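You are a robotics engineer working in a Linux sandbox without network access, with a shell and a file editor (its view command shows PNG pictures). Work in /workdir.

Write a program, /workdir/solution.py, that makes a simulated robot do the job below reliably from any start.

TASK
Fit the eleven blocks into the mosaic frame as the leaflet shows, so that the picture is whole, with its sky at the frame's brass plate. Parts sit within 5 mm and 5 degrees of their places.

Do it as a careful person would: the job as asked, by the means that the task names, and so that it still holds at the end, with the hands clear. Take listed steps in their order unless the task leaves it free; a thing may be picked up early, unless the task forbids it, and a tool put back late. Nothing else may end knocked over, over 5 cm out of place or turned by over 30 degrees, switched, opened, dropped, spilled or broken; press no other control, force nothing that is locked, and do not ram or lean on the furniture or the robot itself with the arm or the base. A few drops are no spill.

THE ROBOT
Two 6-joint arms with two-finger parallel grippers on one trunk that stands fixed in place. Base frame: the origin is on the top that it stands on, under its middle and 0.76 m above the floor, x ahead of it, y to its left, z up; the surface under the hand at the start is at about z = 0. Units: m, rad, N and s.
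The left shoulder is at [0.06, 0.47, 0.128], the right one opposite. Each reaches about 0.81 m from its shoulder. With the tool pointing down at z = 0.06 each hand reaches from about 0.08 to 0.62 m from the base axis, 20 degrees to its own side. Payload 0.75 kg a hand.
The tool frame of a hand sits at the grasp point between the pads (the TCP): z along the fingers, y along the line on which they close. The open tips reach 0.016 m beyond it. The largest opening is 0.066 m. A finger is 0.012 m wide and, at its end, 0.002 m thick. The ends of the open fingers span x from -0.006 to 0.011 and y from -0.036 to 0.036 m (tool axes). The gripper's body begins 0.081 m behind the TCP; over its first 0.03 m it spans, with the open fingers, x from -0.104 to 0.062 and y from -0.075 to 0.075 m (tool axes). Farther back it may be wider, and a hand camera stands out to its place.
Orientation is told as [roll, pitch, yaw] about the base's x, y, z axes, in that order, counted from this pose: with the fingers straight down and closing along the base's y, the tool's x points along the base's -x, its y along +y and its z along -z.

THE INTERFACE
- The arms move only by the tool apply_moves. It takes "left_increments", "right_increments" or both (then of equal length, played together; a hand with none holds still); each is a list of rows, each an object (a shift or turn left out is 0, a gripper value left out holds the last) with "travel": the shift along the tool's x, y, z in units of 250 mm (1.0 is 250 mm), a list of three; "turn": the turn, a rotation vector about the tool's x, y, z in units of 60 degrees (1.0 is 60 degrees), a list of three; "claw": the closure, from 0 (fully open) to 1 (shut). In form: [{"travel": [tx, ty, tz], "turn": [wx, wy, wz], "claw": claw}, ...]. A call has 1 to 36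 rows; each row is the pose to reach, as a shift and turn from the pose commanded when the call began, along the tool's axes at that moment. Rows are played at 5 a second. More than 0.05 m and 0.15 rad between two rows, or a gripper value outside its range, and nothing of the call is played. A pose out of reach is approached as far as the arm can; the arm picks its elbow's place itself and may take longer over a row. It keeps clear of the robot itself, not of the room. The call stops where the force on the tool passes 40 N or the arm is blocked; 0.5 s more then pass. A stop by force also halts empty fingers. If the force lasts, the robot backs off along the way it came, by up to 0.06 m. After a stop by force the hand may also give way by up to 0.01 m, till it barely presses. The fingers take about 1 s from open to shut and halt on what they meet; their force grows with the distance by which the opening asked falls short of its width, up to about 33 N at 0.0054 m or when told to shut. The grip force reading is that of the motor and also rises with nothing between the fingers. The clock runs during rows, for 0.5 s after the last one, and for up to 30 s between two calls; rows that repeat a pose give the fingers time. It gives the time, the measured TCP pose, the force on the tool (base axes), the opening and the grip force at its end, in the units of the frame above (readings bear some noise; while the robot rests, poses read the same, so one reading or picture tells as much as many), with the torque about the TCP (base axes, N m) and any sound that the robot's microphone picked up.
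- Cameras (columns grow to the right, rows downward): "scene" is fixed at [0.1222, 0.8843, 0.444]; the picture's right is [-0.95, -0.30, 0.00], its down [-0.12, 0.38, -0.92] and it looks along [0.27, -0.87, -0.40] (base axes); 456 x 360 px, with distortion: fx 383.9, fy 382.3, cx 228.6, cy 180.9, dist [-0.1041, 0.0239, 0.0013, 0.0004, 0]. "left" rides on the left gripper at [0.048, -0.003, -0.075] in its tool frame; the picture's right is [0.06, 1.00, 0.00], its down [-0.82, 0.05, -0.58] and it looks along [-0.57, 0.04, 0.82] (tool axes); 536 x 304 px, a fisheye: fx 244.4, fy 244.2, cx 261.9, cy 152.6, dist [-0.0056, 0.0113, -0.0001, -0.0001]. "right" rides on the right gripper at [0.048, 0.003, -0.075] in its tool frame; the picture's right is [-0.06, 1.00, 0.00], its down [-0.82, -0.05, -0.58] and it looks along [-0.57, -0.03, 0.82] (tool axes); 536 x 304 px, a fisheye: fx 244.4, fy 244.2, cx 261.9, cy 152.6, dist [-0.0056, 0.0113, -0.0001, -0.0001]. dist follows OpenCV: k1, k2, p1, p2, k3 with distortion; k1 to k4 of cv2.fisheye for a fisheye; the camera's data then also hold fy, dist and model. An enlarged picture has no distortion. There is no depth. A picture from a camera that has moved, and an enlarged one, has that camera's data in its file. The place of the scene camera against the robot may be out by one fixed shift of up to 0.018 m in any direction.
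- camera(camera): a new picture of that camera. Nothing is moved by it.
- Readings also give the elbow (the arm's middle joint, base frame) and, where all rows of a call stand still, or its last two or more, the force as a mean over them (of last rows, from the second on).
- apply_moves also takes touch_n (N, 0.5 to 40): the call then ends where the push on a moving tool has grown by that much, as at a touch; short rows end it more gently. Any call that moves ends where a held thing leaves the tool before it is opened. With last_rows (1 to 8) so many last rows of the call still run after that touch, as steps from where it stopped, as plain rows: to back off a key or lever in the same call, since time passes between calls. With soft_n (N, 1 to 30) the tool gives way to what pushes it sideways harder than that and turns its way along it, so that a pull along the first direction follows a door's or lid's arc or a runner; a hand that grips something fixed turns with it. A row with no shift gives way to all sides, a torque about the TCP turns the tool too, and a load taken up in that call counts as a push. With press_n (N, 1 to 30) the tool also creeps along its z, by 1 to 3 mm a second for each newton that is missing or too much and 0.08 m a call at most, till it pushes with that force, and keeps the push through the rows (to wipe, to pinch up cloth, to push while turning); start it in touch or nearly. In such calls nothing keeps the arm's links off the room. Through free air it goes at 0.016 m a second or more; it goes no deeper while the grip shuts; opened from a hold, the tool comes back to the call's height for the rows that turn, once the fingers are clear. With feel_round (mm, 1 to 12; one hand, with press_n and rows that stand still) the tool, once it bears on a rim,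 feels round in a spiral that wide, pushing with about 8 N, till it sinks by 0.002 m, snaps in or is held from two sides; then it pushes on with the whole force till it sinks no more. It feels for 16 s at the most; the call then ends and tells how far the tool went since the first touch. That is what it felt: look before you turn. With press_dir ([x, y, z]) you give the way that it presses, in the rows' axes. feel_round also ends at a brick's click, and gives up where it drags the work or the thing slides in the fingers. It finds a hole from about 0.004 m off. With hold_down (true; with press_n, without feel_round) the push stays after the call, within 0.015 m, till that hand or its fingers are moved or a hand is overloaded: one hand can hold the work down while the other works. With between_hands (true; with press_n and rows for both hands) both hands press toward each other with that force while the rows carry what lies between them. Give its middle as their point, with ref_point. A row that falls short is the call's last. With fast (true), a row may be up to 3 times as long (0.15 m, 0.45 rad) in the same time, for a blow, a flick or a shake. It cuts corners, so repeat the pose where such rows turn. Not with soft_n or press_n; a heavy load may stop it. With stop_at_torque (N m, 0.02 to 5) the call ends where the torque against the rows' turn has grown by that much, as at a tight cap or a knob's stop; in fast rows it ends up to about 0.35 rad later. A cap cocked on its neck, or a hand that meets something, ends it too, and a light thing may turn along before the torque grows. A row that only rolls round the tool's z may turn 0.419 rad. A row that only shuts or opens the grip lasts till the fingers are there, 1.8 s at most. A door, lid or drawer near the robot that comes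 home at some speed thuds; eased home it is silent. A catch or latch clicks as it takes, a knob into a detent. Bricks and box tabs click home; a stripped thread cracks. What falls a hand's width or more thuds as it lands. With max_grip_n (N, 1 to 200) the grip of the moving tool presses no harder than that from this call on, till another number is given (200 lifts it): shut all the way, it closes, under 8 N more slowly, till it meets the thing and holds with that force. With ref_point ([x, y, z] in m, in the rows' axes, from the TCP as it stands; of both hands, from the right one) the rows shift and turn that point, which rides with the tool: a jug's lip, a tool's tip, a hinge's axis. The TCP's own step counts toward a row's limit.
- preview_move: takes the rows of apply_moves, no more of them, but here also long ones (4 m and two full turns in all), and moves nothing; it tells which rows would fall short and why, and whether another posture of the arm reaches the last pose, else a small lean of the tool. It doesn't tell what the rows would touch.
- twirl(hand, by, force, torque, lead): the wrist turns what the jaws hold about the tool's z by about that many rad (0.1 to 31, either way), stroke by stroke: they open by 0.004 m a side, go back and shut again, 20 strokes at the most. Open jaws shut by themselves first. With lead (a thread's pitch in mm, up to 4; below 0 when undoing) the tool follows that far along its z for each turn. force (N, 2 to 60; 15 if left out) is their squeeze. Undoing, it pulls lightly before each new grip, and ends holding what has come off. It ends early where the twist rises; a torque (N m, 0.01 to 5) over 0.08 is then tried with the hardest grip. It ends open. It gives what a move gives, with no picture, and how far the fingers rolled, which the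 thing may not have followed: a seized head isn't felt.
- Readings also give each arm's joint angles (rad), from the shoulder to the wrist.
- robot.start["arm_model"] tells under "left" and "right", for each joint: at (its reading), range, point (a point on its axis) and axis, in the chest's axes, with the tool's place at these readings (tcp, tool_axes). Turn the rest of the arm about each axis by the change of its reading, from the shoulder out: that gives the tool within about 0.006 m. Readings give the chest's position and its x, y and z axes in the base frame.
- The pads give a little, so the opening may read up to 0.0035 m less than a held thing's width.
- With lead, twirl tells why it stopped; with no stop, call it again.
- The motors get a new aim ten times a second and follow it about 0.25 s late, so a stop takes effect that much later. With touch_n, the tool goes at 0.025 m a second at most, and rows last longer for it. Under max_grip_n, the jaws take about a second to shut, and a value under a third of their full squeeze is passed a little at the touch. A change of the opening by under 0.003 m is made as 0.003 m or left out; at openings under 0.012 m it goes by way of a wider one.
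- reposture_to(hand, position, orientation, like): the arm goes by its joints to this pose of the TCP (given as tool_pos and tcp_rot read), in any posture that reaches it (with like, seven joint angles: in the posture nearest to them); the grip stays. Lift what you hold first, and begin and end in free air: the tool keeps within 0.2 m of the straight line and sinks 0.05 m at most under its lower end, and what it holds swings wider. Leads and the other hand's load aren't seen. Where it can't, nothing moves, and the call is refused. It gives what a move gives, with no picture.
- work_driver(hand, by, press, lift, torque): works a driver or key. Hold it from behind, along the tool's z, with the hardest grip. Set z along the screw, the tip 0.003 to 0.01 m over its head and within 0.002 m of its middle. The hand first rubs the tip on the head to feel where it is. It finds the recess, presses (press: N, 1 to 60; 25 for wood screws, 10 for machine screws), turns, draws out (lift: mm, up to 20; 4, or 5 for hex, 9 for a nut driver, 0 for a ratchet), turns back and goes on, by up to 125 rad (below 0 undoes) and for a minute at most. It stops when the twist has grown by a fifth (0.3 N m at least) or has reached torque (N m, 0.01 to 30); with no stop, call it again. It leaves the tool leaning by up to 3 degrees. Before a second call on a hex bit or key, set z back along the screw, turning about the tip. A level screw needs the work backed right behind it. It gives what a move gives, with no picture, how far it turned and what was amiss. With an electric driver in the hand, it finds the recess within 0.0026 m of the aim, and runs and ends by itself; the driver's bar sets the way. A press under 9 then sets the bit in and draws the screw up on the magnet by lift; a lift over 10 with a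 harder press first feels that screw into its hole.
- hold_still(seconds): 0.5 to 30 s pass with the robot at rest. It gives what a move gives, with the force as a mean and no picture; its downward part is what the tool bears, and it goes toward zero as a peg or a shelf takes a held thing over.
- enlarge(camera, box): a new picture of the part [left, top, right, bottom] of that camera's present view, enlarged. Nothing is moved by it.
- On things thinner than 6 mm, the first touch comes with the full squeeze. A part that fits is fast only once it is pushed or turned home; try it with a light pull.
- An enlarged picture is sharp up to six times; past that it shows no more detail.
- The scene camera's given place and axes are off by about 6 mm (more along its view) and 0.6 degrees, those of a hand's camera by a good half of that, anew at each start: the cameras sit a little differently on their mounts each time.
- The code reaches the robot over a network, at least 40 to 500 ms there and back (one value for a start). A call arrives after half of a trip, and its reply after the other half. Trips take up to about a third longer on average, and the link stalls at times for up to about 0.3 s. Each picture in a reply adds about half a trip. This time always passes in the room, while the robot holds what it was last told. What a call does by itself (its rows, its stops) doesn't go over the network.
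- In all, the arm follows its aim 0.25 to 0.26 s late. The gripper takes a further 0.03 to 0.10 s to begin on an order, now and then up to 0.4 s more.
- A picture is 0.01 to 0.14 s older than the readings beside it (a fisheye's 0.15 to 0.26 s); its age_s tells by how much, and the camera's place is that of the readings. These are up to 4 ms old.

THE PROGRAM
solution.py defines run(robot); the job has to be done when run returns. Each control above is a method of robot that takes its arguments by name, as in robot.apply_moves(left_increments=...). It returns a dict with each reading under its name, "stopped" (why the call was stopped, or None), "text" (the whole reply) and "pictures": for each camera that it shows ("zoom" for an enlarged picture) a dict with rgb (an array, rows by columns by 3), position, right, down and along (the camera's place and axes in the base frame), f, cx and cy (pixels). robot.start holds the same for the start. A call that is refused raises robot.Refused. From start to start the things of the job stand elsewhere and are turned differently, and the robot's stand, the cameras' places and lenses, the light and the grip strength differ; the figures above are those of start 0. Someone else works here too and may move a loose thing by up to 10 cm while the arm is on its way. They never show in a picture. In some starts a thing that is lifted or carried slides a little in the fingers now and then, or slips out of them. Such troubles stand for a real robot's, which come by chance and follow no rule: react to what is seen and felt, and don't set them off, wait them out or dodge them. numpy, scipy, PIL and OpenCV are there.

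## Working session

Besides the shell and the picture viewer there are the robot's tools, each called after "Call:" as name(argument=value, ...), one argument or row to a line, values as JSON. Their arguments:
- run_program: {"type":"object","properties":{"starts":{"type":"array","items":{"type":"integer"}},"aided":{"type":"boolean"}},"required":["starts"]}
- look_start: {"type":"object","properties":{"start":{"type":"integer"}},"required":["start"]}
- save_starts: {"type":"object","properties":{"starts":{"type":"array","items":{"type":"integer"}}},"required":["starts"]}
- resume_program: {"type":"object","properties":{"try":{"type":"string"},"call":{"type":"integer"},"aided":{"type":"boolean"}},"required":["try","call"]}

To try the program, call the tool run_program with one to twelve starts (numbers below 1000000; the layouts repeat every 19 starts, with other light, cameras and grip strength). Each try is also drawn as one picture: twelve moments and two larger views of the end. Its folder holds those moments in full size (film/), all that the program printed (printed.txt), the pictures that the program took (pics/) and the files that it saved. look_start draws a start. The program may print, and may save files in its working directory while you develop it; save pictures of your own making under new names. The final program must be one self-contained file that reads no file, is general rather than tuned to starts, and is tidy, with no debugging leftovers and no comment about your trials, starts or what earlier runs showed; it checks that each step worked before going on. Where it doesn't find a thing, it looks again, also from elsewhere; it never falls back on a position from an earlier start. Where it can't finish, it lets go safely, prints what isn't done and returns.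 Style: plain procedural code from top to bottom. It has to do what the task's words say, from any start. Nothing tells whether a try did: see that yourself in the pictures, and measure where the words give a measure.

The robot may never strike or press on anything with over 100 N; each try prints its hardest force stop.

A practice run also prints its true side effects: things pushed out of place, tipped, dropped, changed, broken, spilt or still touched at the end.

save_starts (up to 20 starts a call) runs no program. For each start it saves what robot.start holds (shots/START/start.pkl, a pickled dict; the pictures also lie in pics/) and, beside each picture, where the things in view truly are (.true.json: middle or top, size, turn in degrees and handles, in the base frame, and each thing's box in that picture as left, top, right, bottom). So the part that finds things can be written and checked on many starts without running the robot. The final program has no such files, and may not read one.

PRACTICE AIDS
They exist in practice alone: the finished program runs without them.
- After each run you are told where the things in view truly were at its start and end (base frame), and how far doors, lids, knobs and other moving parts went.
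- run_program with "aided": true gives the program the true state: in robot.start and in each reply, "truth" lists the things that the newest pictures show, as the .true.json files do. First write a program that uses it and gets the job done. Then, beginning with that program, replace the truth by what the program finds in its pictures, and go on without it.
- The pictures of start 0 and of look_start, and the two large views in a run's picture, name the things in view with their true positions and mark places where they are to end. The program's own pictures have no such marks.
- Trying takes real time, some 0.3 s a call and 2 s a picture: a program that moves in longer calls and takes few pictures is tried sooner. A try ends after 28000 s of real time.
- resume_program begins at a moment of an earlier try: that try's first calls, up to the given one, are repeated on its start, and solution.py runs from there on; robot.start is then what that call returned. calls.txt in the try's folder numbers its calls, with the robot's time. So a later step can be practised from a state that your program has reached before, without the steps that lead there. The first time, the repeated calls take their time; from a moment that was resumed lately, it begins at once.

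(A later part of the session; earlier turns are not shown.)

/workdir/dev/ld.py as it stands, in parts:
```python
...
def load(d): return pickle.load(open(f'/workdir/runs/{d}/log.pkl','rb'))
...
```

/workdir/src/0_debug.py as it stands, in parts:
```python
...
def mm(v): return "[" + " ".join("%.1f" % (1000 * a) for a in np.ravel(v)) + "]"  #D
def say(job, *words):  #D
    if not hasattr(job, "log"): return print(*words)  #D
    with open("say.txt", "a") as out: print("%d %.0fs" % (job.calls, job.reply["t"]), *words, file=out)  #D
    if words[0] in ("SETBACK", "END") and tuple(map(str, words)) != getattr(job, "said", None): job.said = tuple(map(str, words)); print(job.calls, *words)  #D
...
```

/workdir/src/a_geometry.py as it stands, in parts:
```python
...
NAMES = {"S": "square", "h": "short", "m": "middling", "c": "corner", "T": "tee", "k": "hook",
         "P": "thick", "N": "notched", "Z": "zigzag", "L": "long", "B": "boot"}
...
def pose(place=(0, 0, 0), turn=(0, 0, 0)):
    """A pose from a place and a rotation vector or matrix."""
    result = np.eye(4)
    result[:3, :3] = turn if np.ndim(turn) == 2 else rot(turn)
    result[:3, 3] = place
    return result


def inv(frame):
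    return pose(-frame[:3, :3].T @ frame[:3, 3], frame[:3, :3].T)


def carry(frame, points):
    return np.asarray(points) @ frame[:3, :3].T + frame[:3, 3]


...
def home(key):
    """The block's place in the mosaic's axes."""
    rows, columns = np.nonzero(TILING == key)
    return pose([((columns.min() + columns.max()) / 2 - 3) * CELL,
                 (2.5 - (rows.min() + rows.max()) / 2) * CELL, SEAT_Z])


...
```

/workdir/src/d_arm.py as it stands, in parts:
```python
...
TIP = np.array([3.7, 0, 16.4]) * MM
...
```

```bash
cd /workdir; cat src/c_vision.py
```

```text
# ---------------------------------------------------------------- finding things in a picture

FREE = np.array([0.02, 0.02, 0.02, 0.3, 0.3, 0.3])
FIXED = np.full(6, 1e-6)
TILTED, ASKEW = 0.25, 0.9  # a block that is tilted by more than these leans on something, or has tumbled


def score_of(found):
    return found[1]


def new_view(picture, camera):
    image = picture["rgb"].astype(np.float32)
    return SimpleNamespace(image=image, blurred={0: image}, f=picture["f"], camera=camera,
                           centre=np.array([picture["cx"], picture["cy"]]),
                           hidden=np.zeros(image.shape[:2], np.uint8))


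def project(view, seen):
    """Pixels of points given in the camera's axes."""
    return seen[..., :2] / np.maximum(seen[..., 2:], 0.005) * view.f + view.centre


def colours_at(view, points):
    pixels = project(view, carry(inv(view.camera), points))
    return cv2.remap(view.image, np.float32(pixels[None]), None, cv2.INTER_LINEAR, borderMode=cv2.BORDER_REPLICATE)[0]


def hide_fingers(view, mount, width):
    for hull in finger_hulls(width):
        cv2.fillPoly(view.hidden, [cv2.convexHull(np.int32(project(view, carry(inv(mount), hull))))], 1)
    view.hidden = cv2.dilate(view.hidden, np.ones((7, 7), np.uint8))


def in_sight(view, pixels):
    height, width = view.hidden.shape
    u, v = np.clip(pixels[..., 0], 0, width - 1).astype(int), np.clip(pixels[..., 1], 0, height - 1).astype(int)
    return (u > 3) & (v > 3) & (u < width - 4) & (v < height - 4) & (view.hidden[v, u] == 0)


def behind(eye, points, key, place):
    """Which of the points the block hides from the eye."""
    return cast(key, carry(inv(place), eye), carry(inv(place), points))[0] < 0.97


def visible(view, points, covers):
    """Which of the points are in the picture and behind none of these blocks."""
    use = in_sight(view, project(view, carry(inv(view.camera), points)))
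    for key in covers:
        use &= ~behind(view.camera[:3, 3], points, key, covers[key])
    return use


def match_edges(view, camera, place, model, reach, others):
    """Look across each visible edge of the model, up to reach pixels, for its step of colour."""
    relative = inv(camera) @ place
    span = max(2.0, reach / 3)
    model = model[::int(np.clip(reach / 3, 1, 3))]
    points, ways = model[:, :3], model[:, 3:6]
    seen, sight = carry(relative, points), inv(relative)[:3, 3] - points
    facing = (sight[:, 0] * ways[:, 1] - sight[:, 1] * ways[:, 0]) / (sight[:, 2] + 1e-9)
    pixels = project(view, seen)
    along = project(view, carry(relative, points + 1e-4 * ways)) - pixels
    along /= np.linalg.norm(along, axis=1, keepdims=True) + 1e-12
    grain = np.maximum(span * seen[:, 2] / view.f, 1e-5)
    due = (facing > model[:, 10]) & (facing <= model[:, 11]) & (grain > model[:, 12]) & (grain <= model[:, 13])
    use = np.nonzero(due & (seen[:, 2] > 0.02) & in_sight(view, pixels))[0]
    for key, other in others.items():
        use = use[~behind(camera[:3, 3], carry(place, points[use]), key, other)]
    found = SimpleNamespace(points=points[use], group=model[use, 9], share=len(use) / max(due.sum(), 1),
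                            across=along[use, ::-1] * [-1, 1], target=pixels[use], good=np.zeros(len(use), bool))
    if len(use):
        blur = int(reach / 7)
        if blur not in view.blurred:
            view.blurred[blur] = cv2.GaussianBlur(view.image, (0, 0), blur)
        count = int(np.ceil(4 * reach / span))
        offsets = np.arange(-count - 3, count + 4) * span / 4
        line = found.target[:, None] + found.across[:, None] * offsets[:, None]
        profile = sum(cv2.remap(view.blurred[blur], np.float32(line + k * along[use, None]), None, cv2.INTER_LINEAR,
                                borderMode=cv2.BORDER_REPLICATE) for k in (-0.8, 0.8)) / 2
        change = (profile[:, 4:] - profile[:, :-4]) / ((profile[:, 4:] + profile[:, :-4]) / 2 + 40)
        wanted = (change * model[use, None, 6:9]).sum(2)
        merit = (wanted - 0.5 * np.sqrt(np.maximum((change ** 2).sum(2) - wanted ** 2, 0)))[:, 1:-1]
        merit[(wanted[:, 1:-1] < wanted[:, 2:]) | (wanted[:, 1:-1] < wanted[:, :-2])] = 0
        offsets, rows = offsets[3:-3], np.arange(len(use))
        best = np.argmax(merit * (1 - 0.5 * (offsets / reach) ** 2), 1)
        before, peak, after = (wanted[rows, best + k] for k in range(3))
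        between = np.clip((after - before) / np.maximum(2 * peak - before - after, 1e-6), -1, 1)
        found.target = found.target + found.across * (offsets[best] + between * span / 8)[:, None]
        found.good = merit[rows, best] > 0.04
    return found


def misfit(view, camera, place, found):
    """Each edge point's distance from its match in pixels, and its gradient by the point's place."""
    seen = carry(inv(camera) @ place, found.points)
    error = ((found.target - project(view, seen)) * found.across).sum(1)
    slope = np.c_[found.across, -(found.across * seen[:, :2]).sum(1) / seen[:, 2]] * view.f / seen[:, 2:]
    return error, slope @ camera[:3, :3].T


def fit(view, places, slacks, reaches, camera_slack=FIXED, models=EDGES, covers={}):
    """Move the things and the camera, each within its slack, till the edges lie on the picture's.

    Gives the camera with its doubt, the places, for each thing its support (the part of
    its visible edges that was found) and share (the part that is visible), and the agreement of all.
    """
    keys, camera, places, start = list(places), view.camera, dict(places), dict(places)
    stiffness = np.concatenate([camera_slack] + [slacks[key] for key in keys]) ** -2.0
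    for reach in reaches:
        blocks = dict(covers, **{key: places[key] for key in keys if key in NAMES})
        matches = {key: match_edges(view, camera, places[key], models[key], reach,
                                    {k: blocks[k] for k in blocks if k != key}) for key in keys}
        for scale in (reach / 2, reach / 3, reach / 4):
            normal = np.diag(stiffness)
            pull = stiffness * np.concatenate([gap(camera, view.camera)] + [gap(places[k], start[k]) for k in keys])
            for i, key in enumerate(keys):
                found = matches[key]
                error, slope = misfit(view, camera, places[key], found)
                points = carry(places[key], found.points)
                jacobian = np.c_[-slope, -np.cross(points - camera[:3, 3], slope),
                                 slope, np.cross(points - places[key][:3, 3], slope)]
                weight = found.good * np.array([1, 0.6, 0.3, 0.6])[found.group.astype(int)]
                weight = weight / (1 + (error / scale) ** 2) ** 2 / (reach / 2) ** 2
                index = np.r_[0:6, 6 * i + 6:6 * i + 12]
                normal[np.ix_(index, index)] += jacobian.T @ (jacobian * weight[:, None])
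                pull[index] += jacobian.T @ (error * weight)
            steps = np.linalg.solve(normal, pull).reshape(-1, 6)
            camera = nudged(camera, steps[0])
            places = {key: nudged(places[key], step) for key, step in zip(keys, steps[1:])}
    result = SimpleNamespace(camera=camera, places=places, support={}, share={}, doubt=np.linalg.inv(normal)[:6, :6])
    hits = []
    for key, found in matches.items():
        hit = found.good & (np.abs(misfit(view, camera, places[key], found)[0]) < max(0.8, reaches[-1] / 4))
        result.support[key] = [hit[found.group == g].sum() / (np.sum(found.group == g) + 4) for g in range(4)]
        result.share[key] = found.share
        hits += list(hit[found.group <= BORDER])
    result.agreement = sum(hits) / (len(hits) + 20)
    return result


def colour_features(image):
    """Logarithms of colour ratios and, counting less, of brightness."""
    mix = np.float32([[1, -1, 0], [0.5, 0.5, -1], [0.2, 0.2, 0.2]])
    return np.log(np.float32(image) + 30) @ mix.T


def edge_features(features):
    """The direction of the edges, without regard to which side is the brighter."""
    gx, gy = cv2.Sobel(features, -1, 1, 0) / 8, cv2.Sobel(features, -1, 0, 1) / 8
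    xx, yy, xy = (gx * gx).sum(2), (gy * gy).sum(2), (gx * gy).sum(2)
    return np.dstack([xx - yy, 2 * xy]) / (xx + yy + 0.03 ** 2)[..., None]


def top_view(view, middle, size, grain):
    """The picture as seen from straight above on the level of middle, and where it is known."""
    axis = np.arange(-size, size, grain / 2) + grain / 4
    grid = np.dstack([*np.meshgrid(axis + middle[0], axis + middle[1]), np.full((len(axis),) * 2, middle[2])])
    pixels = project(view, carry(inv(view.camera), grid))
    image = cv2.remap(cv2.GaussianBlur(view.image, (0, 0), 0.8), np.float32(pixels), None, cv2.INTER_LINEAR,
                      borderMode=cv2.BORDER_REPLICATE)
    known = in_sight(view, pixels)
    if known.any():
        image[~known] = np.median(image[known], 0)
    image = cv2.resize(image, (len(axis) // 2,) * 2, interpolation=cv2.INTER_AREA)
    return colour_features(cv2.GaussianBlur(image, (0, 0), 0.7)), known[::2, ::2][:len(image), :len(image)]


def template(key, yaw, grain):
    """A turned thing from above: its colours, its mask and its outline."""
    half = np.linalg.norm(EDGES[key][:, :2], axis=1).max() // grain + 2
    axis = (np.arange(3 * (2 * half + 1)) - 3 * half - 1) * grain / 3
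    points = np.dstack(np.meshgrid(axis, axis)) @ rot([0, 0, yaw])[:2, :2]
    if key == "frame":
        beyond = (np.abs(points) - [98.5 * MM, 84.5 * MM]).max(2)
        inside, image = beyond < 14 * MM, np.float32(np.where(beyond[..., None] < 0, FLOOR, RIM))
    else:
        inside = (np.abs(points[:, :, None] - CELLS[key]).max(3) <= CELL / 2).any(2)
        image = printed(PICTURE, points + home(key)[:2, 3])
    image, inside = (cv2.GaussianBlur(np.float32(a), (0, 0), 2.2)[1::3, 1::3] for a in (image, inside))
    return colour_features(image), np.float32(inside > 0.8), edge_features(np.dstack([inside, inside]) * 0.25)


def guesses(view, key, middle, size, count):
    """The likeliest level places of a thing within a square round middle."""
    grain = (5 if key == "frame" else 2.5) * MM
    features, known = top_view(view, middle, size, grain)
    lines = edge_features(features)
    yaws = np.arange(36) * np.pi / 18
    scores = []
    for yaw in yaws:
        colours, mask, rim = template(key, yaw, grain)
        def spread(image, kernel):
            return cv2.filter2D(image, -1, kernel, borderType=cv2.BORDER_REPLICATE)
        mask /= mask.sum()
        mean = (colours * mask[..., None]).sum((0, 1))
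        colours = colours - mean
        means = spread(features, mask)
        variance = np.maximum(spread((features ** 2).sum(2), mask) - (means ** 2).sum(2), 0)
        own = ((colours ** 2).sum(2) * mask).sum()
        shared = sum(spread(features[..., c], colours[..., c] * mask) for c in range(3))
        outlined = sum(spread(lines[..., c], rim[..., c]) for c in range(2)) / np.linalg.norm(rim, axis=2).sum()
        scores.append(shared / np.sqrt(own * (variance + 0.15 * own)) + 0.7 * outlined
                      - 0.6 * np.linalg.norm(means - mean, axis=2))
    scores = np.where(known, scores, -9)
    places = []
    for _ in range(count):
        turn, row, column = np.unravel_index(np.argmax(scores), scores.shape)
        places.append(pose(middle + np.r_[(np.array([column, row]) + 0.5) * grain - size, 0], [0, 0, yaws[turn]]))
        scores[np.arange(turn - 2, turn + 3) % 36, max(row - 3, 0):row + 4, max(column - 3, 0):column + 4] = -9
    return places


def likeness(view, key, place, covers):
    """How well the colours on the block's top agree with its part of the picture, up to 1."""
    spots = (CELLS[key][:, None] + np.mgrid[-12:13:2, -12:13:2].reshape(2, -1).T * MM).reshape(-1, 2)
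    points = carry(place, at_height(spots, 0))
    use = visible(view, points, covers)
    if use.sum() < 50:
        return 0
    seen = colour_features(colours_at(view, points[use]))
    known = colour_features(printed(PICTURE, spots[use] + home(key)[:2, 3]))
    cast = np.linalg.norm(seen.mean(0) - known.mean(0))
    seen, known = seen - seen.mean(0), known - known.mean(0)
    return (seen * known).sum() / np.sqrt((seen ** 2).sum() * (known ** 2).sum() + 1e-6) - max(cast - 0.3, 0)


def block_score(view, result, key, covers):
    """How sure a fitted block is, up to 1; other things reach about 0.55."""
    support = result.support[key]
    alike = likeness(view, key, result.places[key], covers)
    return (0.45 * support[PRINT] + 0.25 * support[BORDER] + 0.3 * alike) * min(1, 0.5 + result.share[key])


def body_edges(view, key, place, reach):
    """The edges that the view has of a block in any attitude, against the colours that it shows reach beyond them."""
    (points, ways), eye = wires(key), carry(inv(place), view.camera[:3, 3])
    aside = np.cross(eye - points, ways)
    aside /= np.linalg.norm(aside, axis=1, keepdims=True)
    left, right = (looks(key, place, view.camera[:3, 3], carry(place, points + 0.8 * MM * way),
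                         colours_at(view, carry(place, points + reach * way)))[0] for way in (aside, -aside))
    seen = (cast(key, eye, points)[0] > 0.99) & (np.abs(left - right).sum(1) > 40)
    shown = (EDGES[key][:, 9] == PRINT) & (eye[2] > 0.3 * np.linalg.norm(eye))
    return np.vstack([edges(points, ways, left, right, BORDER)[seen], EDGES[key][shown]])


def glimpse(view, place, covers):
    """Points on a grid across the line of sight at a place, as far as they are in view."""
    middle = carry(inv(view.camera) @ place, [0, 0, -THICK / 2])
    points = carry(view.camera, middle + at_height(np.mgrid[-30:31, -30:31].reshape(2, -1).T * 2 * MM, 0))
    return points[visible(view, points, covers)]


def track_body(view, key, place, slack, reaches, covers):
    """Fit a block by the edges of its whole body; gives its place, and a score for its edges and colours."""
    if len(glimpse(view, place, covers)) < 500:
        return place, 0
    for part, beyond in zip(np.array_split(reaches, 2), (0.009, 0.0018)):
        result = fit(view, {key: place}, {key: slack}, part, models={key: body_edges(view, key, place, beyond)},
                     covers=covers)
        place = result.places[key]
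    points = glimpse(view, place, covers)
    colours, met = looks(key, place, view.camera[:3, 3], points)
    if met.sum() < 40:
        return place, 0
    misses = colour_features(colours_at(view, points[met])) - colour_features(colours[met])
    misses -= np.clip(np.median(misses, 0), [-0.08, -0.12, -0.25], [0.08, 0.12, 0.25])
    alike = np.exp(-(misses ** 2).sum(1) / 0.2 ** 2).mean()
    score = 0.6 * result.agreement + 0.4 * alike + 0.2 * result.support[key][PRINT] ** 2
    return place, score * min(1, 0.5 + result.share[key])


def shows_print(view, place):
    """Whether the view shows enough of the block's print to fit it by that."""
    eye = carry(inv(place), view.camera[:3, 3])
    return tilt_of(place) < ASKEW and eye[2] > (0.3 if tilt_of(place) < TILTED else 0.6) * np.linalg.norm(eye)


def track_block(view, key, place, slack=FREE, reach=0.007, covers={}):
    """Fit a block from a place that may be off by about reach; gives its place and a score up to 1."""
    pixels = reach * view.f / max(carry(inv(view.camera), place[:3, 3])[2], 0.05)
    reaches = np.r_[np.geomspace(max(pixels, 4), 3, 5), 2.5]
    if not shows_print(view, place):
        return track_body(view, key, place, slack, reaches, covers)
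    result = fit(view, {key: place}, {key: slack}, reaches, covers=covers)
    return result.places[key], block_score(view, result, key, covers)


def find_block(view, key, middle, size, count=6):
    """The block's best place round middle, with its support."""
    best = (pose(middle), 0)
    starts = guesses(view, key, middle, size, count)
    leans = [(0, 0, 0)] + [(0.35 * np.cos(a), 0.35 * np.sin(a), 0) for a in np.arange(4) * np.pi / 2]
    for lean in leans:
        for start in starts:
            place, support = track_block(view, key, start @ pose(turn=lean))
            if support > best[1] and 0.005 < place[2, 3] < 0.08 and tilt_of(place) < ASKEW:
                best = (place, support)
            if best[1] > 0.75:
                return best
    return best


def tumbled_guesses(view, key, middle, size):
    """For each way that the block can have tumbled, its likeliest place within a square round middle, with a score."""
    grain, guessed = 2.5 * MM, []
    features = top_view(view, middle, size + 24.5 * grain, grain)[0]
    lines, points = edge_features(features), middle + at_height(np.mgrid[-24:25, -24:25].reshape(2, -1).T[:, ::-1] * grain, 0)
    for attitude in attitudes(key):
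        for yaw in np.arange(24) * np.pi / 12:
            place = pose(middle, rot([0, 0, yaw]) @ attitude)
            body = carry(place, wires(key)[0])
            place = shifted(place, [*middle[:2] - body.mean(0)[:2], BOARD_Z - body[:, 2].min()])
            colours, met = looks(key, place, view.camera[:3, 3], points)
            colours = colour_features(cv2.GaussianBlur(colours.reshape(49, 49, 3), (0, 0), 0.7))
            rim, mask = edge_features(colours), np.float32(np.dstack([met.reshape(49, 49)] * 3))
            scores = (cv2.matchTemplate(lines, rim, cv2.TM_CCORR) / (np.linalg.norm(rim, axis=2).sum() + 30)
                      - 1.5 * cv2.matchTemplate(features, colours, cv2.TM_SQDIFF, mask=mask) / met.sum())
            _, score, _, spot = cv2.minMaxLoc(scores)
            guessed.append((score, shifted(place, [*np.array(spot) * grain - size, 0])))
    return guessed


def find_tumbled(view, key, middle, covers):
    """The places round middle at which the block may have tumbled, with their scores, the best first."""
    guessed = [guess for x in (-0.035, 0.035) for y in (-0.07, 0, 0.07)
               for guess in tumbled_guesses(view, key, middle + [x, y, 0], 0.04)]
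    found = [track_block(view, key, place, covers=covers) for _, place in sorted(guessed, key=lambda each: -each[0])[:24]]
    return sorted((each for each in found if tilt_of(each[0]) > ASKEW), key=score_of, reverse=True)


def triangulate(views, key, place, covers):
    """Fit a block to views from several sides; gives its place and its mean score in those that show it."""
    for slack in (FREE, FREE / 10):
        normal, pull, scores = 0.001 * np.eye(6), np.zeros(6), []
        for view in views:
            found, score = track_block(view, key, place, slack, covers=covers)
            sight = np.r_[gap(view.camera, found)[:3], 0, 0, 0]
            weight = score ** 4 * (np.eye(6) - 0.99 * np.outer(sight, sight) / (sight @ sight))
            normal, pull, scores = normal + weight, pull + weight @ gap(place, found), scores + [score] * int(score > 0)
        place = nudged(place, np.linalg.solve(normal, pull))
    return place, sum(scores) / max(len(scores), 2)


def find_frame(view, middle, size):
    """The frame's place with its brass plate to the north, or None."""
    results = [fit(view, {"frame": shifted(start, [0, 0, lift - middle[2]])}, {"frame": FREE * [1, 1, 1, 0.3, 0.3, 1]},
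                   [24, 16, 12, 8, 6, 4, 3, 2.5])
               for start in guesses(view, "frame", middle, size, 4) for lift in (0, -0.015, 0.015)]
    place = max(results, key=lambda r: r.support["frame"][BORDER] * r.share["frame"]).places["frame"]
    either = [fit(view, {"frame": place @ pose(turn=[0, 0, yaw])}, {"frame": FREE}, [3, 2.5]) for yaw in (0, np.pi)]
    wrong, right = sorted(either, key=lambda r: r.support["frame"][PLATE])
    support = right.support["frame"]
    if support[BORDER] > 0.6 and right.share["frame"] > 0.72 and support[PLATE] > wrong.support["frame"][PLATE] + 0.1:
        return right.places["frame"]
    return None


def find_mount(view, mount, width):
    """The camera's true place on the hand, from where it sees the fingers, and its score."""
    bare = [SimpleNamespace(**dict(vars(view), camera=mount @ pose(shift), hidden=0 * view.hidden))
            for shift in np.mgrid[-1:2, -1:2, -3:4].reshape(3, -1).T * 0.006]
    results = [fit(each, {"fingers": np.eye(4)}, {"fingers": FIXED}, [24, 16, 10, 6, 4, 3, 3],
                   np.array([0.005] * 3 + [0.004] * 3), {"fingers": finger_edges(width)}) for each in bare]
    return max(((result.camera, result.support["fingers"][BORDER]) for result in results), key=score_of)
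```

```bash
cd /workdir/dev; cat t46.py; python3 t46.py 046 2>&1 | cut -c1-250; cat ../src/0_debug.py
```

```text
from lib import *
# drift of the board, from a loose block that lies on it (B) or S when seated
for d in sorted(glob.glob('../runs/%s_*'%sys.argv[1])):
    d=os.path.basename(d);last={};out=[];what=''
    for e in load(d):
        if e['tag']!='view':continue
        T=e['truth'];t=T.get('mosaic frame')
        if e['held']: what=e['held']
        sh=[]
        for k in ['frame']+e['seated']:
            t=T.get('mosaic frame' if k=='frame' else NAMES[k]+' mosaic block')
            if t:
                c=np.array(t['centre'][:2])
                if k in last: sh.append(c-last[k])
                last[k]=c
        if sh:
            m=np.median(sh,0)*1000
            if np.abs(m).max()>.6: out.append('%s%s%d(%.0f,%.0f)'%(what,'' if e['held'] else '.',e['call'],*m))
    print(d,' '.join(out))
046_start380 h.134(1,1) m.200(1,0) N.397(0,1)
046_start381 S.104(0,1)
046_start382 S.70(1,1) N.408(0,1)
046_start383 h111(1,1) h.128(2,2) c.202(2,4) P.312(1,0)
046_start384 S.95(1,1) k.310(0,-1) N.402(0,1)
046_start385 S.106(1,1) N.415(0,1)
046_start386 S.95(1,1) m.166(0,1)
046_start387 S.95(1,1) h.149(1,2)
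046_start388 S.67(1,1) h.104(1,1) m.140(3,5) P.316(0,-1) N.367(0,1)
046_start389 S.79(2,2) h.135(1,1) m.193(1,1)
046_start390 S.66(1,1) h.98(2,3) m.126(1,2) B.447(0,2)
046_start391 S.59(1,1) m.156(3,4) k.256(-1,-1) N.346(0,3)
import pickle, time  #D
def mm(v): return "[" + " ".join("%.1f" % (1000 * a) for a in np.ravel(v)) + "]"  #D
def say(job, *words):  #D
    if not hasattr(job, "log"): return print(*words)  #D
    with open("say.txt", "a") as out: print("%d %.0fs" % (job.calls, job.reply["t"]), *words, file=out)  #D
    if words[0] in ("SETBACK", "END") and tuple(map(str, words)) != getattr(job, "said", None): job.said = tuple(map(str, words)); print(job.calls, *words)  #D
def debug(job):  #D
    job.log, job.calls, job.reply, robot = [], 0, job.robot.start, job.robot  #D
    last = [robot.start]  #D
    class Spy:  #D
        start, Refused = robot.start, getattr(robot, "Refused", Exception)  #D
        def __getattr__(self, name):  #D
            def call(**args):  #D
                last[0] = getattr(robot, name)(**args); return last[0]  #D
            return call  #D
    job.robot = Spy()  #D
    job.truth = lambda: {t["name"]: t for t in last[0].get("truth", [])}  #D
    def off(key, place):  #D
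        t, f = job.truth().get(NAMES[key] + " mosaic block"), {t["name"]: t for t in robot.start.get("truth", [])}.get("mosaic frame")  #D
        if not t or not f or place is None: return "-"  #D
        return mm(carry(place, [0, 0, -0.01]) - t["centre"] + [*f["centre"][:2], 0]) + " yaw %.1f tilt %.1f/%s" % (np.degrees(wrapped(yaw_of(place) - np.radians(t["yaw"]))), np.degrees(tilt_of(place)), t["tilt"])  #D
    job.off = off  #D
def worst(job):  #D
    o = np.array([offset(job, k) for k in job.seated] or [np.zeros(6)])  #D
    return "worst %.1f mm %.1f deg" % (1000 * np.hypot(o[:, 0], o[:, 1]).max(), np.degrees(np.abs(o[:, 5]).max()))  #D
```

```bash
cd /workdir/dev; cat > t54.py <<'EOF'
from lib import *
for d in sorted(glob.glob('../runs/%s_*'%sys.argv[1])):
    d=os.path.basename(d);T={};F0=None
    for e in load(d):
        if e['tag']=='view':
            T.update(e['truth'])
            if F0 is None and 'mosaic frame' in T:F0=T['mosaic frame']
    F=T['mosaic frame'];M=pose([*F['centre'][:2],0],[0,0,np.radians(F['yaw'])])
    errs={k:(carry(inv(M),T[NAMES[k]+' mosaic block']['centre'])[:2]-home(k)[:2,3])*1000 for k in NAMES}
    w=sorted(errs,key=lambda k:-np.hypot(*errs[k]))[:3]
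    print(d,'drift',mm(np.array(F['centre'][:2])-F0['centre'][:2]),F['yaw'],' '.join('%s(%.0f,%.0f)'%(k,*errs[k]) for k in w),'yaw',max(abs(T[NAMES[k]+' mosaic block']['yaw']-F['yaw']) for k in NAMES))
EOF
python3 t54.py 046; python3 t54.py 047
```

```text
046_start380 drift [1.0 1.0] -90.0 L(-1,2) P(-1,1) k(1,1) yaw 1.0
046_start381 drift [1.0 1.0] -90.0 c(2,-0) L(0,2) P(-1,1) yaw 1.0
046_start382 drift [1.0 2.0] -90.0 P(-2,2) B(-2,2) T(-1,2) yaw 1.0
046_start383 drift [6.0 9.0] -90.0 P(-1,2) T(0,2) N(0,2) yaw 1.0
046_start384 drift [1.0 1.0] -90.0 N(-1,2) B(-2,1) P(-2,1) yaw 1.0
046_start385 drift [1.0 1.0] -90.0 P(-1,2) N(-1,2) B(-2,1) yaw 1.0
046_start386 drift [1.0 1.0] -90.0 P(-2,2) N(-1,2) Z(-2,1) yaw 1.0
046_start387 drift [2.0 3.0] -90.0 B(-422,108) L(-375,43) m(277,75) yaw 268.0
046_start388 drift [5.0 8.0] -90.0 B(-2,1) Z(-2,1) L(-1,2) yaw 1.0
046_start389 drift [3.0 4.0] -90.0 N(-1,2) T(-1,2) L(-1,2) yaw 1.0
046_start390 drift [4.0 5.0] -90.0 P(-3,2) m(-3,1) N(-2,2) yaw 1.0
046_start391 drift [3.0 6.0] -90.0 L(-1,2) Z(-1,1) P(-1,1) yaw 1.0
047_start387 drift [2.0 2.0] -90.0 P(-2,1) L(-1,2) h(-2,1) yaw 1.0
047_start392 drift [1.0 1.0] -90.0 P(-2,2) T(-1,2) Z(-2,1) yaw 0.0
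047_start393 drift [4.0 6.0] -90.0 h(-2,1) B(-2,0) P(-1,1) yaw 1.0
047_start394 drift [2.0 2.0] -90.0 P(-1,1) h(-1,1) Z(-1,-1) yaw 1.0
047_start395 drift [3.0 3.0] -90.0 P(-3,1) B(-3,1) N(-2,1) yaw 1.0
047_start396 drift [5.0 6.0] -90.0 P(-1,2) N(-1,1) k(1,1) yaw 1.0
047_start397 drift [2.0 2.0] -90.0 P(-3,2) N(-2,2) Z(-2,2) yaw 1.0
047_start398 drift [2.0 2.0] -90.0 N(-1,1) P(-1,1) Z(-1,1) yaw 1.0
047_start400 drift [2.0 2.0] -90.0 m(364,-225) B(-342,99) L(-352,-12) yaw 185.0
047_start402 drift [3.0 4.0] -90.0 P(-2,1) h(-2,-0) N(-1,1) yaw 0.0
047_start406 drift [1.0 1.0] -90.0 T(-1,2) L(-1,2) h(-2,1) yaw 1.0
047_start425 drift [4.0 4.0] -90.0 P(1,2) m(-1,1) T(-1,1) yaw 1.0
```

```bash
cd /workdir; grep -E "SEAT|between|stroke|rub|SETBACK|entry" runs/046_start388/say.txt | uniq | cut -c1-150 | awk '!/entry/ || !seen[$1]++' | head -70; awk '$1>=128 && $1<=141' runs/046_start388/say.txt | cut -c1-200
```

```text
50 118s   entry [3.5 -3.5 0.0] room [22.0] [1. 0. 0.]
52 120s   entry [3.5 -3.5 0.0] room [22.0] [1. 0. 0.]
67 138s SEAT S [-0.9 0.7 -0.7 36.3 -20.6 2.0] [0.8]
71 146s SETBACK the short block lies differently than was thought
86 175s   entry [1.9 -3.5 -0.5] room [3.8] [0. 1. 0.]
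89 178s   entry [2.0 -3.5 -0.5] room [3.8] [0. 1. 0.]
104 195s SEAT h [-1.2 0.8 -0.4 0.0 0.5 3.1] [-0.4]
121 232s   entry [1.7 -3.5 -2.4] room [3.8] [0. 1. 0.]
126 238s   entry [1.7 -3.5 -2.4] room [3.8] [0. 1. 0.]
140 254s SEAT m [1.1 -2.2 2.1 -42.6 33.1 25.0] [4.3]
142 257s SEAT m [0.9 -2.6 1.1 -0.4 0.1 21.0] [1.1]
155 279s   entry [3.3 -3.4 2.4] room [3.1] [0. 1. 0.]
157 281s   entry [3.4 -3.4 2.9] room [3.0] [0. 1. 0.]
173 300s SEAT c [-2.2 0.6 -0.3 0.2 -0.3 0.3] [-0.2]
189 333s   entry [3.5 -1.3 1.9] room [3.7] [1. 0. 0.]
193 338s   entry [3.5 -1.2 1.8] room [3.7] [1. 0. 0.]
210 358s SEAT T [-0.1 -4.1 1.7 -0.2 -0.0 4.1] [1.7]
224 385s   entry [0.0 1.8 -11.7] room [2.6] [1. 0. 0.]
228 389s   entry [-0.7 2.2 -10.7] room [2.5] [1. 0. 0.]
240 403s SETBACK the hook block caught on the rim
244 408s   entry [-0.9 1.6 -10.0] room [2.6] [1. 0. 0.]
247 411s   entry [-0.9 1.7 -10.2] room [2.5] [1. 0. 0.]
256 421s SETBACK the hook block caught on the rim
260 426s   entry [-0.9 1.3 -9.7] room [2.6] [1. 0. 0.]
265 431s   entry [-0.9 1.3 -9.9] room [2.6] [1. 0. 0.]
283 453s SEAT k [0.1 -0.0 -0.2 0.8 0.1 7.2] [-0.1]
283 453s   between [-2.5] [0.3]
298 479s   entry [-0.8 -2.4 4.0] room [2.2] [1. 0. 0.]
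300 481s   entry [-0.8 -2.2 3.2] room [2.4] [1. 0. 0.]
316 500s SEAT P [1.8 1.3 -0.0 -0.7 0.4 5.8] [-0.0]
316 500s   between [-0.6] [-1.9]
316 500s stroke m right cost 0.0 spot [0.0 -28.0 0.0] shift [0.0 -9.9 0.0] axis [ 0.  0. -1.] x [-1.  0.  0.]
328 519s   between [-0.9] [1.2]
343 548s   entry [0.9 -2.4 20.9] room [0.8] [0. 1. 0.]
348 554s   entry [0.9 -2.3 20.4] room [0.8] [0. 1. 0.]
367 576s SEAT N [0.8 0.2 -0.4 0.4 -0.0 9.0] [-0.4]
367 576s   between [1.0] [1.7]
367 576s stroke N left cost 0.0 spot [14.0 -28.0 0.0] shift [-0.0 9.0 -0.0] axis [ 0.  0. -1.] x [-1.  0.  0.]
378 594s   between [-1.4] [1.7]
390 616s   entry [0.2 -3.4 4.2] room [2.3] [1. 0. 0.]
393 619s   entry [0.3 -3.3 4.9] room [2.4] [1. 0. 0.]
408 637s SEAT Z [-0.4 1.5 0.1 -0.3 -0.1 -2.9] [0.1]
421 663s   entry [-2.0 -2.5 2.8] room [2.5] [0. 1. 0.]
423 665s   entry [-2.0 -2.5 2.8] room [2.5] [0. 1. 0.]
438 682s SEAT L [3.5 1.8 -0.2 -0.1 -1.2 -2.7] [-0.1]
472 738s   entry [4.4 -1.0 7.2] room [2.6] [0. 1. 0.]
477 744s   entry [4.3 -1.3 6.1] room [2.6] [0. 1. 0.]
491 760s SEAT B [0.6 1.5 0.1 -2.3 -1.2 -0.8] [0.3]
494 769s SEAT k [0.5 -0.3 1.5 0.1 -0.4 -5.7] [1.5]
494 769s SEAT B [-1.4 0.5 -0.2 -0.3 -0.2 -12.1] [-0.1]
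494 769s SEAT c [0.6 0.5 0.4 -0.6 0.6 4.1] [0.4]
494 769s SEAT P [-1.1 0.8 -0.0 0.6 -0.6 -9.2] [0.0]
494 769s SEAT Z [-1.3 0.7 -0.3 0.3 0.6 -3.9] [-0.2]
494 769s SEAT m [-0.2 0.6 0.1 0.6 0.1 -19.4] [0.2]
497 778s SEAT h [-1.4 1.8 -1.8 0.0 -0.1 -5.1] [-1.8]
497 778s SEAT L [-0.9 1.5 -2.1 0.1 -0.2 -1.1] [-2.0]
497 778s SEAT N [-1.1 1.3 -1.3 -1.0 0.3 3.6] [-1.3]
497 778s SEAT T [-1.2 1.3 -1.1 -0.8 -0.2 4.6] [-1.1]
497 778s SEAT S [-1.9 2.2 -2.6 1.0 0.2 2.7] [-2.6]
129 241s    load m 0.88 width 0.0262 slid [0.0 -0.0 -0.1 -0.9 1.3 -0.1] off [-1.7 -2.8 0.4] yaw -0.2 tilt 1.1/1
129 241s    frame 0.75 0.94 0.1 [0.7 0.7 0.3 2.9 4.1 4.1] moved [0.2 0.4 0.2 -2.6 -0.0 -0.5]
129 241s    NOW [1.5 -3.6 15.6 -17.2 -11.5 -4.5] off [-1.4 -2.4 0.6] yaw -0.3 tilt 1.2/1
129 241s   rise [7.5]
129 241s       inch [0.2 0.1 -4.5 14.0 -18.9 4.5] step [0.0 8.6 0.0 0.0 -5.4 -4.5] [0.0 0.0 0.0 0.0 -0.0 -2.0]
130 243s       inch [-0.2 -1.4 -3.8 9.4 -16.8 -3.9] step [0.0 7.7 0.0 -3.0 0.0 4.6] [0.0 0.0 0.0 0.0 -0.0 -0.0]
132 244s    load m 0.86 width 0.0262 slid [-0.0 -0.0 0.0 2.3 -0.9 0.4] off [-1.2 -2.5 0.3] yaw -0.1 tilt 1.8/2
132 244s    frame 0.70 0.71 0.64 0.09 [0.8 0.9 0.5 3.3 5.6 5.7] moved [0.1 -0.0 -0.2 0.4 2.0 -1.7]
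132 244s    NOW [1.8 -3.4 6.0 -23.6 -21.6 -3.6] off [-1.1 -2.5 0.0] yaw -0.2 tilt 1.8/2
132 244s       inch [7.4 7.7 1.5 21.6 -23.6 3.6] step [0.0 -3.3 -0.0 -8.8 -43.5 0.0] [0.0 0.0 0.0 -0.0 0.0 0.0]
133 246s       inch [4.1 3.8 1.4 5.2 -2.0 -11.0] step [0.0 -2.6 -0.0 -5.9 -21.3 12.8] [0.0 -0.0 0.0 -0.0 -0.0 0.0]
134 247s       inch [3.9 3.8 1.3 5.3 0.0 -11.0] step [0.0 -2.2 0.0 -5.3 -21.0 12.6] [0.0 -0.0 0.0 -0.0 -2.0 2.0]
136 250s       inch [0.0 -0.0 12.0 0.0 0.0 0.0] step [0.0 -23.5 0.0 0.0 10.6 0.0] [0.0 -0.0 0.0 -0.0 -0.0 0.0]
140 254s    frame 0.78 0.98 0.32 [0.6 0.6 0.1 2.6 3.1 2.1] moved [-3.4 -5.0 -0.4 -1.8 2.1 -0.7]
140 254s   sight m 0.87 moved [-2.7 -4.1 1.5 36.2 47.9 12.8] off [-5.7 -6.7 2.1] yaw 0.4 tilt 3.1/0
140 254s SEAT m [1.1 -2.2 2.1 -42.6 33.1 25.0] [4.3]
```

```bash
cd /workdir/dev; cat > t55.py <<'EOF'
from lib import *
for d,a,b in (('046_start388',243,253),('046_start391',0,0),('046_start383',0,0)):
    L=load(d)
    if not a:
        c={'046_start391':156,'046_start383':202}[d]
        t=[float(l.split()[1][:-1]) for l in open('../runs/%s/say.txt'%d) if l.split()[0]==str(c)][0];a,b=t-12,t
    print(d)
    for e in L:
        if e['tag']=='move' and a<e['t']<b: print(round(e['t'],1),e['hand'],mm(carry(e['tool'],TIP)),mm(carry(e['tool'],[0,0,.028])),round(e['width'],4),e['force'],mm(e['command']-e['joints']))
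EOF
python3 t55.py
```

```text
046_start388
243.8 right [36.5 -0.9 39.6] [40.1 -1.2 27.9] 0.0262 [-1.1, -1.8, 2.6] [0.4 -6.0 -9.6 -4.5 3.2 2.0]
245.6 right [39.7 2.4 39.3] [43.5 2.4 27.7] 0.0262 [2.9, 2.8, -0.2] [-3.0 -33.3 -12.8 -1.9 -19.0 8.7]
246.9 right [39.8 2.4 39.5] [43.6 2.4 27.9] 0.0262 [-0.2, 0.4, -0.1] [-0.5 -34.8 -8.7 -6.8 -23.3 14.3]
248.1 right [40.3 3.2 39.9] [44.2 3.1 28.3] 0.0262 [1.3, 1.6, 2.2] [-1.3 -34.5 -7.8 -4.6 -22.5 15.8]
249.5 right [42.0 2.3 39.6] [45.9 2.3 28.1] 0.0334 [1.0, 1.0, 0.7] [3.9 -17.9 -10.2 -0.6 3.7 8.1]
250.7 right [41.4 1.4 47.8] [45.3 1.5 36.3] 0.0341 [2.1, 2.1, -5.1] [0.3 -39.8 -8.7 -1.0 3.0 -1.1]
252.0 right [42.2 2.6 61.8] [46.1 2.7 50.2] 0.0341 [1.3, 1.9, -5.8] [0.7 -34.9 -21.4 -1.5 13.9 -4.8]
046_start391
236.6 right [39.3 -1.7 55.5] [42.9 -1.8 43.9] 0.026 [-4.3, -7.1, 0.0] [-0.7 -7.3 -11.5 0.4 -1.5 -2.5]
237.6 right [39.3 -2.1 49.7] [42.8 -2.3 38.1] 0.026 [-6.5, -9.9, -1.2] [1.0 -10.6 -5.3 -5.4 -5.9 3.6]
238.8 right [41.3 -1.3 44.2] [44.8 -1.5 32.6] 0.026 [-2.4, -4.9, 1.6] [1.9 -5.5 -10.6 -3.9 1.0 2.3]
239.8 right [39.7 -1.7 40.6] [43.1 -1.9 28.9] 0.026 [-2.5, -5.0, 1.2] [1.0 -6.5 -7.3 -0.2 2.6 1.1]
241.0 right [45.2 2.0 40.2] [48.8 2.0 28.6] 0.026 [-0.3, 1.4, 0.9] [0.4 -33.5 -12.2 -1.3 -16.9 3.8]
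242.0 right [45.3 2.3 40.2] [48.9 2.2 28.6] 0.026 [2.6, 4.5, 1.4] [0.4 -34.9 -8.7 3.7 -19.5 0.7]
243.0 right [45.3 2.3 40.3] [48.9 2.3 28.7] 0.026 [1.7, 2.7, -0.7] [0.4 -36.0 -10.0 3.3 -19.9 4.4]
244.2 right [47.0 0.6 40.5] [50.6 0.6 28.8] 0.0338 [-1.0, -2.8, -0.8] [5.0 -19.1 -7.2 -1.0 -3.1 7.3]
245.2 right [47.0 1.1 51.0] [50.8 1.2 39.4] 0.0341 [5.2, 9.1, -3.1] [-0.9 -35.7 -8.4 1.0 7.8 -1.2]
246.2 right [46.2 0.9 64.5] [49.8 0.9 52.8] 0.0341 [-0.8, 0.3, -4.8] [-1.7 -34.6 -15.9 0.3 3.7 1.0]
247.8 right [47.6 1.0 84.4] [51.2 0.9 72.8] 0.066 [0.6, 1.3, -4.7] [-2.0 -41.8 -3.7 -0.6 -6.4 3.7]
046_start383
359.5 right [44.9 -42.1 47.6] [44.0 -42.4 35.5] 0.0541 [-7.1, -11.4, -1.0] [-1.9 -12.1 -5.3 2.7 -10.2 4.2]
360.7 right [45.2 -42.3 42.9] [44.2 -42.7 30.7] 0.0541 [-1.0, -1.9, 1.4] [0.2 -5.8 -7.1 -5.6 -5.5 -0.9]
362.5 right [47.8 -41.5 42.2] [46.9 -41.8 30.0] 0.0541 [-3.7, -5.9, 2.8] [11.0 -8.3 -18.2 -1.2 -13.2 9.1]
363.7 right [48.1 -41.0 42.0] [47.2 -41.2 29.9] 0.0541 [-3.5, -6.1, 3.4] [12.2 -12.9 -7.7 -0.0 -21.4 9.6]
364.9 right [48.4 -39.8 42.3] [47.6 -40.1 30.2] 0.0541 [-2.9, -4.1, 3.4] [11.9 -11.5 -10.6 2.7 -16.1 11.0]
366.3 right [49.8 -41.2 42.1] [49.1 -41.5 29.9] 0.0616 [3.7, 4.5, 2.1] [3.3 -20.1 -8.2 0.5 -0.4 0.0]
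367.5 right [49.9 -41.4 53.0] [49.2 -41.6 40.9] 0.0623 [6.9, 7.8, -2.4] [0.3 -37.4 -6.4 -0.7 2.9 0.0]
368.7 right [50.4 -40.4 67.0] [49.6 -40.7 54.9] 0.0623 [-0.8, -0.1, -4.0] [0.4 -36.4 -12.5 1.8 5.0 -1.0]
```

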